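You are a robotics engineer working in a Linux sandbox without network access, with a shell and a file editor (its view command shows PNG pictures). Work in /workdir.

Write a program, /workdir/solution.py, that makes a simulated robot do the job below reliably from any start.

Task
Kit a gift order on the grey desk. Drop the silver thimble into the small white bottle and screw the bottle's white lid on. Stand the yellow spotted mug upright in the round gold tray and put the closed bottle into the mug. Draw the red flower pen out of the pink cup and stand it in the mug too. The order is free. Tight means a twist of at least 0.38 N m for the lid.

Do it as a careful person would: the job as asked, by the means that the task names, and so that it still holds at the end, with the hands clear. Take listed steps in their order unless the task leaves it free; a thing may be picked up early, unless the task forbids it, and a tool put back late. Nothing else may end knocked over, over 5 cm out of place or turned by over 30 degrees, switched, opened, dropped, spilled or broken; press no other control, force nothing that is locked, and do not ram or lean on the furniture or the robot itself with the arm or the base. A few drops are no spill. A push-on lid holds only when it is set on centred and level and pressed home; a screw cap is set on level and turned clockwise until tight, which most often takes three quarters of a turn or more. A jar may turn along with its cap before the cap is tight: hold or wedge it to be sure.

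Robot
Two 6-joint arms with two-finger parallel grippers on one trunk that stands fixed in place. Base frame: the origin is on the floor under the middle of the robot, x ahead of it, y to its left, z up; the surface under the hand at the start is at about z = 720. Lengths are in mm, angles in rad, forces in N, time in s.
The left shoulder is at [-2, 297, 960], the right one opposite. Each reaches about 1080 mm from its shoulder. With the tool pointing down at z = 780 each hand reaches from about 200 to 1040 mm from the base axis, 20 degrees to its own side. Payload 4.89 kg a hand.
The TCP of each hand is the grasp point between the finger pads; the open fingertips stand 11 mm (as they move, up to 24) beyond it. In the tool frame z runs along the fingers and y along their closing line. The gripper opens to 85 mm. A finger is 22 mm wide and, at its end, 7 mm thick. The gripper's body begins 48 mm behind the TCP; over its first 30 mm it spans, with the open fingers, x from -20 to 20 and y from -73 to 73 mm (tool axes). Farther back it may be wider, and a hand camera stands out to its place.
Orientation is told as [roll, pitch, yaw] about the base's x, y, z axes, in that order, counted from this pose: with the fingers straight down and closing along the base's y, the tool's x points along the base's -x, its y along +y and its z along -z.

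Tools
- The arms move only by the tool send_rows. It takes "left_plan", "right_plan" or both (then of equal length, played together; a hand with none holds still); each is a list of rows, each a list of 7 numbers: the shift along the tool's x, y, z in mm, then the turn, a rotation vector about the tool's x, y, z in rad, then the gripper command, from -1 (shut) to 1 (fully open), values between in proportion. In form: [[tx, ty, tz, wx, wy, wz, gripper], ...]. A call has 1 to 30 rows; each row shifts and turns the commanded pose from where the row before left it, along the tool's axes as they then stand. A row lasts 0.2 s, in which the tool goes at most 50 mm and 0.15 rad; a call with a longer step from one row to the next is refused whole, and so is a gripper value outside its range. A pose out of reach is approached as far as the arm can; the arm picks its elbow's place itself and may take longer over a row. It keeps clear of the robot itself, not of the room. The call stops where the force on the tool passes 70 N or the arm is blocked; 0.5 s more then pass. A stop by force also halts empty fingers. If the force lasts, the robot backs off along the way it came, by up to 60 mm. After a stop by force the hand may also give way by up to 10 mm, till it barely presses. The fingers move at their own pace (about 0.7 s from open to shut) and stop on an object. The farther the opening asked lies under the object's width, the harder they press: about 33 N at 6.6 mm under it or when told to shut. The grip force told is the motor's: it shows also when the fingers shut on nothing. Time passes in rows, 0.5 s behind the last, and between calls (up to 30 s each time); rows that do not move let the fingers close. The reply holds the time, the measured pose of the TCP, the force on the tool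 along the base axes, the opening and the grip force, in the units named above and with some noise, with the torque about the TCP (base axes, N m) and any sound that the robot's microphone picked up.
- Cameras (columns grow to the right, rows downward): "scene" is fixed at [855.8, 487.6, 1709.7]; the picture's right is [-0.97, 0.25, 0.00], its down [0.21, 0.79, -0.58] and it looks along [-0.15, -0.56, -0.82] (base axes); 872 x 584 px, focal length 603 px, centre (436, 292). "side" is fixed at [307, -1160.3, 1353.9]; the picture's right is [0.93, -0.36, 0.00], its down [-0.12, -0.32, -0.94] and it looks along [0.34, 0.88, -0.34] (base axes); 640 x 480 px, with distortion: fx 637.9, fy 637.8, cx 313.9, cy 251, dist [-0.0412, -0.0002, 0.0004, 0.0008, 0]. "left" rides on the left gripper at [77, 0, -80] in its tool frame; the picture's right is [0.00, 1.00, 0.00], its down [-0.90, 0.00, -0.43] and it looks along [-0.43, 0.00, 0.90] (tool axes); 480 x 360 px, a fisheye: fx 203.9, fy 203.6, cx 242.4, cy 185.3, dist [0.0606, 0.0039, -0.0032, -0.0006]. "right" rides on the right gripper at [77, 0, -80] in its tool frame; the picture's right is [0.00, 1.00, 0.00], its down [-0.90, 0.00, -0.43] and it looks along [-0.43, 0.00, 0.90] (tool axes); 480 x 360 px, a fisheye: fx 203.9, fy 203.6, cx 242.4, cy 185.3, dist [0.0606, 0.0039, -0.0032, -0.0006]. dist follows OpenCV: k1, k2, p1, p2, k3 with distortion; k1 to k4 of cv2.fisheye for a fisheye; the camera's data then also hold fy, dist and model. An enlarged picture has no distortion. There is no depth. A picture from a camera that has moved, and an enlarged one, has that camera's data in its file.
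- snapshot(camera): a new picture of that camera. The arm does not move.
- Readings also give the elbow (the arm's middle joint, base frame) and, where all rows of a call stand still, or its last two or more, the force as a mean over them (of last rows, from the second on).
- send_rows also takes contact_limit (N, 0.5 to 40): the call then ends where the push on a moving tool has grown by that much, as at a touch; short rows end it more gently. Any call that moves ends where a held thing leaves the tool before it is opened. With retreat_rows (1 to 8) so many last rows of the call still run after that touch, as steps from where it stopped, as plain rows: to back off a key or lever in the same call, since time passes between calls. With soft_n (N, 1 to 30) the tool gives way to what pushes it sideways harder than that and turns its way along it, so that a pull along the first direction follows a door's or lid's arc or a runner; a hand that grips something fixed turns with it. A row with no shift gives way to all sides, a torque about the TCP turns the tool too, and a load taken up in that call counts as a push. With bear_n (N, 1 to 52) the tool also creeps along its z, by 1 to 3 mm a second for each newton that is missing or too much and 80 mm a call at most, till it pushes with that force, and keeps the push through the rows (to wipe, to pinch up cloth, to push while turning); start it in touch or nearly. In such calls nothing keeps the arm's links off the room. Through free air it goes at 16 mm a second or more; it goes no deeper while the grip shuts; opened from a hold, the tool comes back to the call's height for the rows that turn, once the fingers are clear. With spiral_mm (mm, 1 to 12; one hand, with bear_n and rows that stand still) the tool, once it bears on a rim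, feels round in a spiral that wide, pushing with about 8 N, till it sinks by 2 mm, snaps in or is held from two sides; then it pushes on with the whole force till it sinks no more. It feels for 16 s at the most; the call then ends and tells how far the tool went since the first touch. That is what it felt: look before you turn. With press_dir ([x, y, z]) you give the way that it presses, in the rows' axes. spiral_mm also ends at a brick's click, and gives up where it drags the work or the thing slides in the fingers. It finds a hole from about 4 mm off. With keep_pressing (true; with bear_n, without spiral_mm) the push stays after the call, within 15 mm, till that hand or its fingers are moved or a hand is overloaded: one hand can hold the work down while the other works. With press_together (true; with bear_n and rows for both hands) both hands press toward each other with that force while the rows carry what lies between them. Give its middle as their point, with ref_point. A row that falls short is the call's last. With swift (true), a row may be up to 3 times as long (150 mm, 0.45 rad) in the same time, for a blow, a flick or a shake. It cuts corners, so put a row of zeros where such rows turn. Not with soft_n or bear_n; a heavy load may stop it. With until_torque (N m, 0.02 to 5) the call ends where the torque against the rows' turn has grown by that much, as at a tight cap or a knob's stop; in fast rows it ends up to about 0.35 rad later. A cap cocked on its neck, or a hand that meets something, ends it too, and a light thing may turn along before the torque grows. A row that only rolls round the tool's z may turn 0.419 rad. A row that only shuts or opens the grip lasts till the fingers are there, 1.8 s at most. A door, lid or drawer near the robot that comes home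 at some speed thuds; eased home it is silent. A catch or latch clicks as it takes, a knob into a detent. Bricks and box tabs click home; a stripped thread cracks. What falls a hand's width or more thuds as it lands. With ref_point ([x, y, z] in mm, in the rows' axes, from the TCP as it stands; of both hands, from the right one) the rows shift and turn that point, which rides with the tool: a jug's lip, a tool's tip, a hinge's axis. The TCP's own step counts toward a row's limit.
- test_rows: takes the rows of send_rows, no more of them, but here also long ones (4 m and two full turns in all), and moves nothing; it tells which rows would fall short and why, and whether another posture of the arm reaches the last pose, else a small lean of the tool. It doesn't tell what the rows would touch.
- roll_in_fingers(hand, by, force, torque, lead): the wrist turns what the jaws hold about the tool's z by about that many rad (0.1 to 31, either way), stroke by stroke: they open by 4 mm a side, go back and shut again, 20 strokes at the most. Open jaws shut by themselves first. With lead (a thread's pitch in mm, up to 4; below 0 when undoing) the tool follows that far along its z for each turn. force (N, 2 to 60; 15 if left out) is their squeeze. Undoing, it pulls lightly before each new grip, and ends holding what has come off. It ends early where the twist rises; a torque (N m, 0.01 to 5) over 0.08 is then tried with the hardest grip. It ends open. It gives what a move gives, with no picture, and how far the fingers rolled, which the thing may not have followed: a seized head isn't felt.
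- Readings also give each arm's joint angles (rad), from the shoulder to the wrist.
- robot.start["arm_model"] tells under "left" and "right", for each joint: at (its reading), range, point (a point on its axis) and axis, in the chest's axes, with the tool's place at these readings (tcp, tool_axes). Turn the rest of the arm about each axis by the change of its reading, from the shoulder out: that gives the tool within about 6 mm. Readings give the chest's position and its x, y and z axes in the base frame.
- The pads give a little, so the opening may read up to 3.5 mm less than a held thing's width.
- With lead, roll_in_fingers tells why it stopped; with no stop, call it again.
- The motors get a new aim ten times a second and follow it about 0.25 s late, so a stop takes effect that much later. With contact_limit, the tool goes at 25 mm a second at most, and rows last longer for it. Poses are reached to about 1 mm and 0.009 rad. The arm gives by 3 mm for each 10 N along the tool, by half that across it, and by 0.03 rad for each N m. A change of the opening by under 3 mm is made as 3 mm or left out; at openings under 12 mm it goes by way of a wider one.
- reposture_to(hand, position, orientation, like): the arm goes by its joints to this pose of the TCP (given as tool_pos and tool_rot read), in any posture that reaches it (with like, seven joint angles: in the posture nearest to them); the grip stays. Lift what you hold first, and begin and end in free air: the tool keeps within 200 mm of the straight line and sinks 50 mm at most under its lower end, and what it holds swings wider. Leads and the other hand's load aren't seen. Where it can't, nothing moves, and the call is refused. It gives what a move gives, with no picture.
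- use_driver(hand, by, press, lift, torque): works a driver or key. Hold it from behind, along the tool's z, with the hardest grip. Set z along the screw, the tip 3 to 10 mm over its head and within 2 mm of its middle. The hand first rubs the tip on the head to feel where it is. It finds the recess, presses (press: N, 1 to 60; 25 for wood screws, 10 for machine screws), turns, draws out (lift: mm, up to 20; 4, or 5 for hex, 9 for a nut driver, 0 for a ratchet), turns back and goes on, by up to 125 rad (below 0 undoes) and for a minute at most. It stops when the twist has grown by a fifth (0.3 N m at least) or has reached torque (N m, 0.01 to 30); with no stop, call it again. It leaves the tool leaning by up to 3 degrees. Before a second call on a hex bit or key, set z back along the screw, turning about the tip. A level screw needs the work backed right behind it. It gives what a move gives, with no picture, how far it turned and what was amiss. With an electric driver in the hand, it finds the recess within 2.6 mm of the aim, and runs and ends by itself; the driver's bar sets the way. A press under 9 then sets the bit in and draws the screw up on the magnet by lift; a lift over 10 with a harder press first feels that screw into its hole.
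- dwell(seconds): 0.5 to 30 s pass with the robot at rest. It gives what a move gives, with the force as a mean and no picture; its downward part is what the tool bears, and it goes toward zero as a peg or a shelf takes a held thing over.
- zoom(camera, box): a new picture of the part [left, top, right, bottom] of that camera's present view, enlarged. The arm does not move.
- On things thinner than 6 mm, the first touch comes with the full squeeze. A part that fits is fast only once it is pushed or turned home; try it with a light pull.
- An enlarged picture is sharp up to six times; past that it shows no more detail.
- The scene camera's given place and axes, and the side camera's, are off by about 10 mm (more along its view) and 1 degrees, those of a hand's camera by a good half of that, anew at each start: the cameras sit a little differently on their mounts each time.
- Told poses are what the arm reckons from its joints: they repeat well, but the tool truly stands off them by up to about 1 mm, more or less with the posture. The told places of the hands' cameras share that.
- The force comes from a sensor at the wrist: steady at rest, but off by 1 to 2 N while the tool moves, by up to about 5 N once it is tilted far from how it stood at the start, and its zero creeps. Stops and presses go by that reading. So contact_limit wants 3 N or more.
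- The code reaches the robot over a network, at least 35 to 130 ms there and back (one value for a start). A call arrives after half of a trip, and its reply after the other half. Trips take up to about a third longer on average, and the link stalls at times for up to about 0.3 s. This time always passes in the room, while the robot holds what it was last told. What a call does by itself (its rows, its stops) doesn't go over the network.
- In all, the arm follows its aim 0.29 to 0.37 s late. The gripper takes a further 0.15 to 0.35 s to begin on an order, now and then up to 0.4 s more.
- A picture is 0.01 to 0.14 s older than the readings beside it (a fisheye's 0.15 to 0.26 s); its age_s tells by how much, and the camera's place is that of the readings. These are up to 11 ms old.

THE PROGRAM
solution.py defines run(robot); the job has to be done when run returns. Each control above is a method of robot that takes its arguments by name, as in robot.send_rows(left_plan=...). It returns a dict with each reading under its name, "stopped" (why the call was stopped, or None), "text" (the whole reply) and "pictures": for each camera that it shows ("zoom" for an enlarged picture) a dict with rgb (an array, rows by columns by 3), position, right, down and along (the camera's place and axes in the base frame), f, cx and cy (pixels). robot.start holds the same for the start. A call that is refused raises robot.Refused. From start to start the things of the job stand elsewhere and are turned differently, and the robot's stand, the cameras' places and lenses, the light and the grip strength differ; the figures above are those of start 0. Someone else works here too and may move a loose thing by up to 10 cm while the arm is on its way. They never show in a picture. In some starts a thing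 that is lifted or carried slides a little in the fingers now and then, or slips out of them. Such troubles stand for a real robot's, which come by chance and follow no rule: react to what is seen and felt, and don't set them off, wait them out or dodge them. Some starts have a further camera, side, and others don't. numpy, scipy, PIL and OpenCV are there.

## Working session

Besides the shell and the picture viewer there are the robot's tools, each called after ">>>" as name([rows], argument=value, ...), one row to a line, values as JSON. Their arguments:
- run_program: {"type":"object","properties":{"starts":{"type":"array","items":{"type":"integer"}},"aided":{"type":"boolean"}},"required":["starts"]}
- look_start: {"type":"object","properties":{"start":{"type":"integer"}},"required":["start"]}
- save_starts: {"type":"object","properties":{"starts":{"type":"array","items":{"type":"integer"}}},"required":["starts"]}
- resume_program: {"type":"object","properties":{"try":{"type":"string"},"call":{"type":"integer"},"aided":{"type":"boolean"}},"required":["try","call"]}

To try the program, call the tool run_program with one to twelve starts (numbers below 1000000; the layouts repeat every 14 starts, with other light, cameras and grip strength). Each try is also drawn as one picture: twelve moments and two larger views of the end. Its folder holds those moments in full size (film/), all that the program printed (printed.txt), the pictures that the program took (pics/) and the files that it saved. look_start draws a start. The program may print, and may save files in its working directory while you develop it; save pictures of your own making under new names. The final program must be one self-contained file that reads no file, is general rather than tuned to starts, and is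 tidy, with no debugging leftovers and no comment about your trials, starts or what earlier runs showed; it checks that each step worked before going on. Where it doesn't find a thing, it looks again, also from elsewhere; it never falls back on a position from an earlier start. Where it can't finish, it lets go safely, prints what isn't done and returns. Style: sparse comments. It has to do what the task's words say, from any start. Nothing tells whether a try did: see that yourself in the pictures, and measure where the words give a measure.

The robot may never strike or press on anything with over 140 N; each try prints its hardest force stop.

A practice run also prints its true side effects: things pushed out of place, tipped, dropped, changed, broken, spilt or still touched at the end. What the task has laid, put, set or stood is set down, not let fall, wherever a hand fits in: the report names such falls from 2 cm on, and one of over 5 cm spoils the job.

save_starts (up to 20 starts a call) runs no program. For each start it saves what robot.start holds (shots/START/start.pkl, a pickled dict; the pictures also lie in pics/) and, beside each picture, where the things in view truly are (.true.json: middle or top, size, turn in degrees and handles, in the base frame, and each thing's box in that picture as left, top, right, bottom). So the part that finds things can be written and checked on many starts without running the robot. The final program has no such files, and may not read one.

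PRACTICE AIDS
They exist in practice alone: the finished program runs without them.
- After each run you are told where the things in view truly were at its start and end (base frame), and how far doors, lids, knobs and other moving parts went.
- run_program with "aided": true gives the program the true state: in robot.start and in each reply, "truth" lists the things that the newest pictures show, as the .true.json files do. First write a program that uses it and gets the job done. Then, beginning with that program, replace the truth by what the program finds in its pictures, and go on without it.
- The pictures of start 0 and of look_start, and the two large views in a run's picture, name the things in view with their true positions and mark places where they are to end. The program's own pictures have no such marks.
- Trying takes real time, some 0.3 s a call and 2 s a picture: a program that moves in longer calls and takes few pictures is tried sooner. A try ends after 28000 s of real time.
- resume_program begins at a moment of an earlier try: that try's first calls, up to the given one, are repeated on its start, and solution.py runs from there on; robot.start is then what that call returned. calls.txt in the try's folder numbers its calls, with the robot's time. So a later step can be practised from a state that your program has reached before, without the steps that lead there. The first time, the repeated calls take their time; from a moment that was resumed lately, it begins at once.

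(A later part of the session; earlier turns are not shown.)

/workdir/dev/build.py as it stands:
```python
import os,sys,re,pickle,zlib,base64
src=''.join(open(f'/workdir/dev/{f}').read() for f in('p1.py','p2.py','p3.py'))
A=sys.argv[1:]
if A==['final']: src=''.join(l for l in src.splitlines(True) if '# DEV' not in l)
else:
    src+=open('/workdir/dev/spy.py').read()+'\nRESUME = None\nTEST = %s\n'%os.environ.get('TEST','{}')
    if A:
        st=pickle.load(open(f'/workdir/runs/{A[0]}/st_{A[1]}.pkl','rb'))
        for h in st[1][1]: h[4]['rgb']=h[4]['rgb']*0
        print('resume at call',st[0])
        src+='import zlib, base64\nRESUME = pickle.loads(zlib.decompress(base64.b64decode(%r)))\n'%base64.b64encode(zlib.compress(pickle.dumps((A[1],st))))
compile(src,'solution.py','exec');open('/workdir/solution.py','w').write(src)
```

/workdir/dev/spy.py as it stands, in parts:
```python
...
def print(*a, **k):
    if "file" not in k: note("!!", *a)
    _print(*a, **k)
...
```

```bash
cd /workdir/dev; grep -v " room " ../runs/049_start1072/log.txt | head -24 | cut -c1-200
```

```text
121 t0 [555.1 -208.0 802.5 -0.00 0.01 0.00] 40.50 [-0.30 -1.00 -0.50]
121 t0 STEP seat_lid
125 t208 stop right stopped in row 7 (right hand): the force on the tool changed by as much as was asked; the  [553.7 -148.8 796.3 -0.00 0.01 0.01] 39.90
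125 t208 down bottle True [553.3 -149.1 0.3]
130 t214 sight right bottle [553.3 -149.1 740.0] (([0.40 0.21 0.00] 1.00) ([0.33 0.23 0.00] 1.00)) 
130 t214    err bottle [0.71 0.13] tilt 0 z (740.00 810.00)
131 t214 sight right lid [671.7 -105.2 740.0] (([-0.07 -0.46 0.00] 1.00) ([-0.11 -0.51 0.00] 1.00)) 
131 t214    err lid [-0.41 0.36] tilt 0 z (740.00 755.00)
136 t220 sight right bottle [553.7 -148.9 740.0] (([0.41 0.26 0.00] 1.00) ([0.36 0.22 0.00] 1.00)) 
136 t220    err bottle [1.1 0.4] tilt 0 z (740.00 810.00)
139 t227 take bottle 39.90 28.60
144 t235 stop right stopped in row 7 (right hand): the force on the tool changed by as much as was asked; the  [557.0 -208.9 796.6 0.00 -0.00 0.00] 39.90
144 t235 down bottle True [556.9 -209.0 0.0]
148 t240    moved calcium bottle (553.00 -149.00 775.00) (556.00 -209.00 775.00) 0
148 t240 sight right bottle [556.9 -209.0 740.0] (([-0.04 0.28 0.00] 1.00) ([-0.09 0.22 0.00] 1.00)) 
148 t240    err bottle [0.87 0.27] tilt 0 z (740.00 810.00)
156 t254 sight right bottle [556.9 -208.7 740.0] (([-0.92 -0.15 0.00] 1.00) ([-0.88 -0.20 0.00] 1.00)) 
156 t254    err bottle [-0.05 0.11] tilt 0 z (740.00 810.00)
159 t262 take bottle 39.90 27.80
163 t266 sight right bottle [555.9 -208.9 740.0] (([-0.40 -0.68 0.00] 1.00) ([-18.3 19.2 0.0] 0.53)) 
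163 t266    err bottle [-0.45 0.43] tilt 0 z (740.00 811.00)
168 t273 sight right lid [671.6 -105.6 740.0] (([0.38 -0.44 0.00] 1.00) ([7.4 10.4 0.0] 0.31)) 
168 t273    err lid [-0.04 -0.08] tilt 0 z (740.00 755.00)
171 t279 take lid 37.20 28.60
```

```bash
cd /workdir; cat > solution.py <<'E'
def run(robot):
    s = robot.start
    print({k: v for k, v in s.items() if k.startswith("right_") or k in ("time", "stopped")})
    print(s.get("text", "")[:600])
E
```

```text
(no output)
```

>>> resume_program(try="046_start1072", call=137)

```text
start 1072: the program ran to its end; ended at 199 s after 0 calls; force stops 0; side effects: calcium bottle is still touched; picture: runs/050_start1072/film.png
truly, at the start (base frame, mm): thimble middle [562.0, -165.0, 751.0], turned 91.0 degrees; calcium bottle middle [670.0, -274.0, 775.0], turned 85.0 degrees; mug middle [860.0, -294.0, 795.0], turned -45.0 degrees; coin dish middle [870.0, 31.0, 752.0], turned 138.0 degrees; flower pen middle [838.0, -494.0, 830.0], turned -22.0 degrees; scanner lid middle [541.0, -672.0, 880.0], turned to -0.0 degrees (shut 0.0, open 65.0); memo pad middle [731.0, -378.0, 758.0], turned -33.0 degrees; memo pad middle [728.0, -375.0, 746.0], turned -45.0 degrees; pen cup middle [867.0, -499.0, 795.0], turned -45.0 degrees; printer ink door middle [420.0, -604.0, 813.0], turned to -0.0 degrees (shut 0.0, open 85.0); ink cartridge middle [453.0, -636.0, 804.0], turned -135.0 degrees; lid middle [672.0, -106.0, 747.0], turned -45.0 degrees; printer middle [512.0, -696.0, 854.0], turned -135.0 degrees; small pail middle [962.0, -382.0, 817.0], turned -75.0 degrees
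truly, at the end (base frame, mm): calcium bottle middle [669.0, -273.0, 785.0], turned 85.0 degrees; mug middle [860.0, -294.0, 795.0], turned -45.0 degrees; coin dish middle [870.0, 31.0, 752.0], turned 138.0 degrees; flower pen middle [838.0, -494.0, 830.0], turned -22.0 degrees; memo pad middle [731.0, -378.0, 758.0], turned -33.0 degrees; memo pad middle [728.0, -375.0, 746.0], turned -45.0 degrees; lid middle [672.0, -106.0, 747.0], turned -45.0 degrees; pen cup middle [867.0, -499.0, 795.0], turned -45.0 degrees; small pail middle [962.0, -382.0, 817.0], turned -75.0 degrees; top desk drawer middle [704.0, -264.0, 442.0], slid to 0.0 (shut 0.0, open 336.0); keyboard middle [884.0, 21.0, 644.0], turned -135.0 degrees; printer ink door middle [420.0, -604.0, 813.0], turned to -0.0 degrees (shut 0.0, open 85.0); ink cartridge middle [453.0, -636.0, 804.0], turned -135.0 degrees; scanner lid middle [541.0, -672.0, 880.0], turned to -0.0 degrees (shut 0.0, open 65.0)
truly, parts that move: scanner lid turns from 0 (shut) to 65 (open) degrees: -0 at the start, -0 to -0 on the way, -0 at the end; printer ink door turns from 0 (shut) to 85 (open) degrees: -0 at the start, -0 to -0 on the way, -0 at the end; top desk drawer slides from 0 (shut) to 336 (open) mm: 0 at the start, 0 to 0 on the way, 0 at the end
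{'stopped': None, 'time': 198.7, 'right_tool_pos': [669.7, -273.2, 806.3], 'right_tool_rot': [-0.001, -0.003, 0.005], 'right_contact_force': [0.1, -0.7, -0.1], 'right_mean force': [0.09, -0.86, -0.19], 'right_ft_torque': [0.1, 0.04, 0.02], 'right_grip_width': 40.5, 'right_gripper_force': 28.5, 'right_joint angles': [0.023, 0.567, 0.0, 1.766, 2.335, 1.573, 0.016], 'right_elbow': [287.9, -408.1, 1319.0]}
time: 198.7
left_tool_pos: [419.9, 329.3, 1060.2]
left_tool_rot: [-0.005, -0.004, -0.002]
left_contact_force: [0.1, -0.1, 0.2]
left_mean force: [-0.09, -0.28, 0.52]
left_ft_torque: [0.02, 0.02, 0.01]
left_grip_width: 85.2
left_gripper_force: 0.2
left_joint angles: [-0.127, -0.342, 0.0, 2.063, 1.724, 1.566, -0.129]
left_elbow: [-81.2, 394.9, 1360.0]
right_tool_pos: [669.7, -273.2, 806.3]
right_tool_rot: [-0.001, -0.003, 0.005]
right_contact_force: [0.1, -0.7, -0.1]
right_mean force: [0.09, -0.86, -0.19]
right_ft_torque: [0.1, 0.04, 0.02]
right_grip_width: 40.5
right_gripper_force: 28.5
right_jo
```

>>> resume_program(try="046_start1072", call=140)

```text
start 1072: the program ran to its end; ended at 204 s after 0 calls; force stops 0; side effects: calcium bottle is still touched; picture: runs/051_start1072/film.png
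truly, at the start (base frame, mm): thimble middle [562.0, -165.0, 751.0], turned 91.0 degrees; calcium bottle middle [670.0, -274.0, 775.0], turned 85.0 degrees; mug middle [860.0, -294.0, 795.0], turned -45.0 degrees; coin dish middle [870.0, 31.0, 752.0], turned 138.0 degrees; flower pen middle [838.0, -494.0, 830.0], turned -22.0 degrees; scanner lid middle [541.0, -672.0, 880.0], turned to -0.0 degrees (shut 0.0, open 65.0); memo pad middle [731.0, -378.0, 758.0], turned -33.0 degrees; memo pad middle [728.0, -375.0, 746.0], turned -45.0 degrees; pen cup middle [867.0, -499.0, 795.0], turned -45.0 degrees; printer ink door middle [420.0, -604.0, 813.0], turned to -0.0 degrees (shut 0.0, open 85.0); ink cartridge middle [453.0, -636.0, 804.0], turned -135.0 degrees; lid middle [672.0, -106.0, 747.0], turned -45.0 degrees; printer middle [512.0, -696.0, 854.0], turned -135.0 degrees; small pail middle [962.0, -382.0, 817.0], turned -75.0 degrees
truly, at the end (base frame, mm): calcium bottle middle [549.0, -208.0, 776.0], turned 85.0 degrees; mug middle [860.0, -294.0, 795.0], turned -45.0 degrees; coin dish middle [870.0, 31.0, 752.0], turned 138.0 degrees; flower pen middle [838.0, -494.0, 830.0], turned -22.0 degrees; lid middle [672.0, -106.0, 747.0], turned -45.0 degrees; memo pad middle [728.0, -375.0, 746.0], turned -45.0 degrees; memo pad middle [731.0, -378.0, 758.0], turned -33.0 degrees; top desk drawer middle [704.0, -264.0, 442.0], slid to 0.0 (shut 0.0, open 336.0); printer ink door middle [420.0, -604.0, 813.0], turned to -0.0 degrees (shut 0.0, open 85.0); pen cup middle [867.0, -499.0, 795.0], turned -45.0 degrees; keyboard middle [884.0, 21.0, 644.0], turned -135.0 degrees; ink cartridge middle [453.0, -636.0, 804.0], turned -135.0 degrees; small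 pail middle [962.0, -382.0, 817.0], turned -75.0 degrees
truly, parts that move: scanner lid turns from 0 (shut) to 65 (open) degrees: -0 at the start, -0 to -0 on the way, -0 at the end; printer ink door turns from 0 (shut) to 85 (open) degrees: -0 at the start, -0 to -0 on the way, -0 at the end; top desk drawer slides from 0 (shut) to 336 (open) mm: 0 at the start, 0 to 0 on the way, 0 at the end
{'stopped': None, 'time': 204.0, 'right_tool_pos': [549.5, -208.0, 796.8], 'right_tool_rot': [-0.001, 0.025, 0.005], 'right_contact_force': [0.2, -1.0, 0.4], 'right_mean force': [0.05, -1.02, 0.24], 'right_ft_torque': [0.12, -0.01, 0.01], 'right_grip_width': 40.5, 'right_gripper_force': 28.5, 'right_joint angles': [0.154, 0.428, 0.0, 2.037, 2.44, 1.569, 0.148], 'right_elbow': [232.9, -386.1, 1347.0]}
time: 204.0
left_tool_pos: [419.9, 329.3, 1060.2]
left_tool_rot: [-0.005, -0.004, -0.002]
left_contact_force: [0.0, 0.2, 0.2]
left_mean force: [-0.13, -0.29, 0.52]
left_ft_torque: [-0.03, 0.0, 0.01]
left_grip_width: 85.2
left_gripper_force: 0.2
left_joint angles: [-0.127, -0.342, 0.0, 2.063, 1.724, 1.566, -0.129]
left_elbow: [-81.2, 394.9, 1360.0]
right_tool_pos: [549.5, -208.0, 796.8]
right_tool_rot: [-0.001, 0.025, 0.005]
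right_contact_force: [0.2, -1.0, 0.4]
right_mean force: [0.05, -1.02, 0.24]
right_ft_torque: [0.12, -0.01, 0.01]
right_grip_width: 40.5
right_gripper_force: 28.5
right_join
```

```bash
cd /workdir/dev; TEST='{"exec":"h=job.right; job.pick(h,\"bottle\"); load=h.load; h.grip(50); h.rise(18); h.grip(0); h.load=load; note(h.pose,h.width,h.reading(\"contact_force\"))\ndef step(): job.shift(h,\"bottle\",job.on_desk(135,70))\njob.attempt(step); job.attempt(job.seat_lid); scene(job); finish(job)", "end":1}' python3 build.py 046_start1072 seat_lid
```

```text
resume at call 121
```

>>> resume_program(try="046_start1072", call=121, aided=true)

```text
start 1072: the program ran to its end; ended at 274 s after 66 calls; force stops 0; side effects: calcium bottle is still touched; calcium bottle/cap is still touched; picture: runs/052_start1072/film.png
truly, at the start (base frame, mm): thimble middle [562.0, -165.0, 751.0], turned 91.0 degrees; calcium bottle middle [670.0, -274.0, 775.0], turned 85.0 degrees; mug middle [860.0, -294.0, 795.0], turned -45.0 degrees; coin dish middle [870.0, 31.0, 752.0], turned 138.0 degrees; flower pen middle [838.0, -494.0, 830.0], turned -22.0 degrees; scanner lid middle [541.0, -672.0, 880.0], turned to -0.0 degrees (shut 0.0, open 65.0); memo pad middle [731.0, -378.0, 758.0], turned -33.0 degrees; memo pad middle [728.0, -375.0, 746.0], turned -45.0 degrees; pen cup middle [867.0, -499.0, 795.0], turned -45.0 degrees; printer ink door middle [420.0, -604.0, 813.0], turned to -0.0 degrees (shut 0.0, open 85.0); ink cartridge middle [453.0, -636.0, 804.0], turned -135.0 degrees; lid middle [672.0, -106.0, 747.0], turned -45.0 degrees; printer middle [512.0, -696.0, 854.0], turned -135.0 degrees; small pail middle [962.0, -382.0, 817.0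], turned -75.0 degrees
truly, at the end (base frame, mm): calcium bottle middle [556.0, -210.0, 775.0], turned 84.0 degrees; mug middle [860.0, -294.0, 795.0], turned -45.0 degrees; coin dish middle [870.0, 31.0, 752.0], turned 138.0 degrees; flower pen middle [838.0, -494.0, 830.0], turned -22.0 degrees; lid middle [557.0, -210.0, 810.0], turned -10.0 degrees; memo pad middle [728.0, -375.0, 746.0], turned -45.0 degrees; memo pad middle [731.0, -378.0, 758.0], turned -33.0 degrees; top desk drawer middle [704.0, -264.0, 442.0], slid to 0.0 (shut 0.0, open 336.0); pen cup middle [867.0, -499.0, 795.0], turned -45.0 degrees; printer ink door middle [420.0, -604.0, 813.0], turned to -0.0 degrees (shut 0.0, open 85.0); keyboard middle [884.0, 21.0, 644.0], turned -135.0 degrees; ink cartridge middle [453.0, -636.0, 804.0], turned -135.0 degrees; small pail middle [962.0, -382.0, 817.0], turned -75.0 degrees
truly, parts that move: scanner lid turns from 0 (shut) to 65 (open) degrees: -0 at the start, -0 to -0 on the way, -0 at the end; printer ink door turns from 0 (shut) to 85 (open) degrees: -0 at the start, -0 to -0 on the way, -0 at the end; monitor power key slides from 0 (shut) to 2 (open) mm: -0 at the start, -0 to -0 on the way, -0 at the end; top desk drawer slides from 0 (shut) to 336 (open) mm: 0 at the start, 0 to 0 on the way, 0 at the end; keyboard tray slides from 0 (shut) to 250 (open) mm: 0 at the start, 0 to 0 on the way, 0 at the end
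Trouble: the right hand came to bear on something.
The gift order is kitted.
```

```bash
cd /workdir/dev; grep -v " room " ../runs/052_start1072/log.txt | head -24 | cut -c1-200
```

```text
126 t182 sight right bottle [669.6 -273.1 740.0] (([0.61 -0.25 0.00] 1.00) ([0.58 -0.20 0.00] 1.00)) 
126 t182    err bottle [0.20 0.60] tilt 0 z (740.00 810.00)
130 t190 take bottle 40.50 28.30
133 t195 [670.1 -273.3 818.0 -0.00 -0.01 0.00] 30.00 [0.1 0.7 8.3]
133 t195 STEP step
134 t198 BEARS right [0.1 -2.8 7.3] [556.5 -209.8 818.0 -0.00 -0.01 0.00] 30.00
135 t199 BEARS right [0.6 -3.3 7.3] [556.3 -209.7 818.0 -0.00 -0.01 0.00] 30.00
136 t200 BEARS right [1.2 -2.1 7.2] [555.9 -208.3 818.1 0.00 -0.00 0.00] 30.00
137 t202 BEARS right [-2.9 -2.1 17.3] [555.9 -208.2 818.1 0.00 -0.00 0.00] 30.00
138 t203 !! Trouble: the right hand came to bear on something.
139 t203    moved thimble (669.00 -278.00 755.00) (554.00 -212.00 777.00) 0
139 t203    moved calcium bottle (670.00 -274.00 775.00) (555.00 -208.00 798.00) 0
139 t203 scene ((thimble (554.00 -212.00 777.00) 0) (calcium bottle (555.00 -208.00 798.00) 0) (mug (860.00 -294.00 795.00) 0) (flower pen (838.00 -494.00 830.00) 29) (lid (672.00 -106.00 747.00) 0))
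139 t203 STEP step
143 t209 stop right stopped in row 7 (right hand): the force on the tool changed by as much as was asked; the  [556.9 -209.7 818.2 0.00 -0.00 0.00] 30.00
143 t209 down bottle True [556.8 -209.4 0.1]
147 t214    moved thimble (554.00 -212.00 777.00) (555.00 -214.00 755.00) 0
147 t214    moved calcium bottle (555.00 -208.00 798.00) (556.00 -210.00 775.00) 0
147 t214 sight right bottle [556.8 -209.4 740.0] (([-0.28 0.23 0.00] 1.00) ([-0.29 0.22 0.00] 1.00)) 
147 t214    err bottle [0.51 0.87] tilt 0 z (740.00 810.00)
147 t214 STEP seat_lid
148 t214 sight right lid [671.7 -105.2 740.0] (([0.40 0.21 0.00] 0.49) ([-22.2 18.0 0.0] 0.25)) 
148 t214 LOST lid
151 t218 search lid (([670.9 -106.1 740.0] 1.00) ([700.8 31.6 740.0] 0.61) ([692.9 24.0 740.0] 0.53)) 
```

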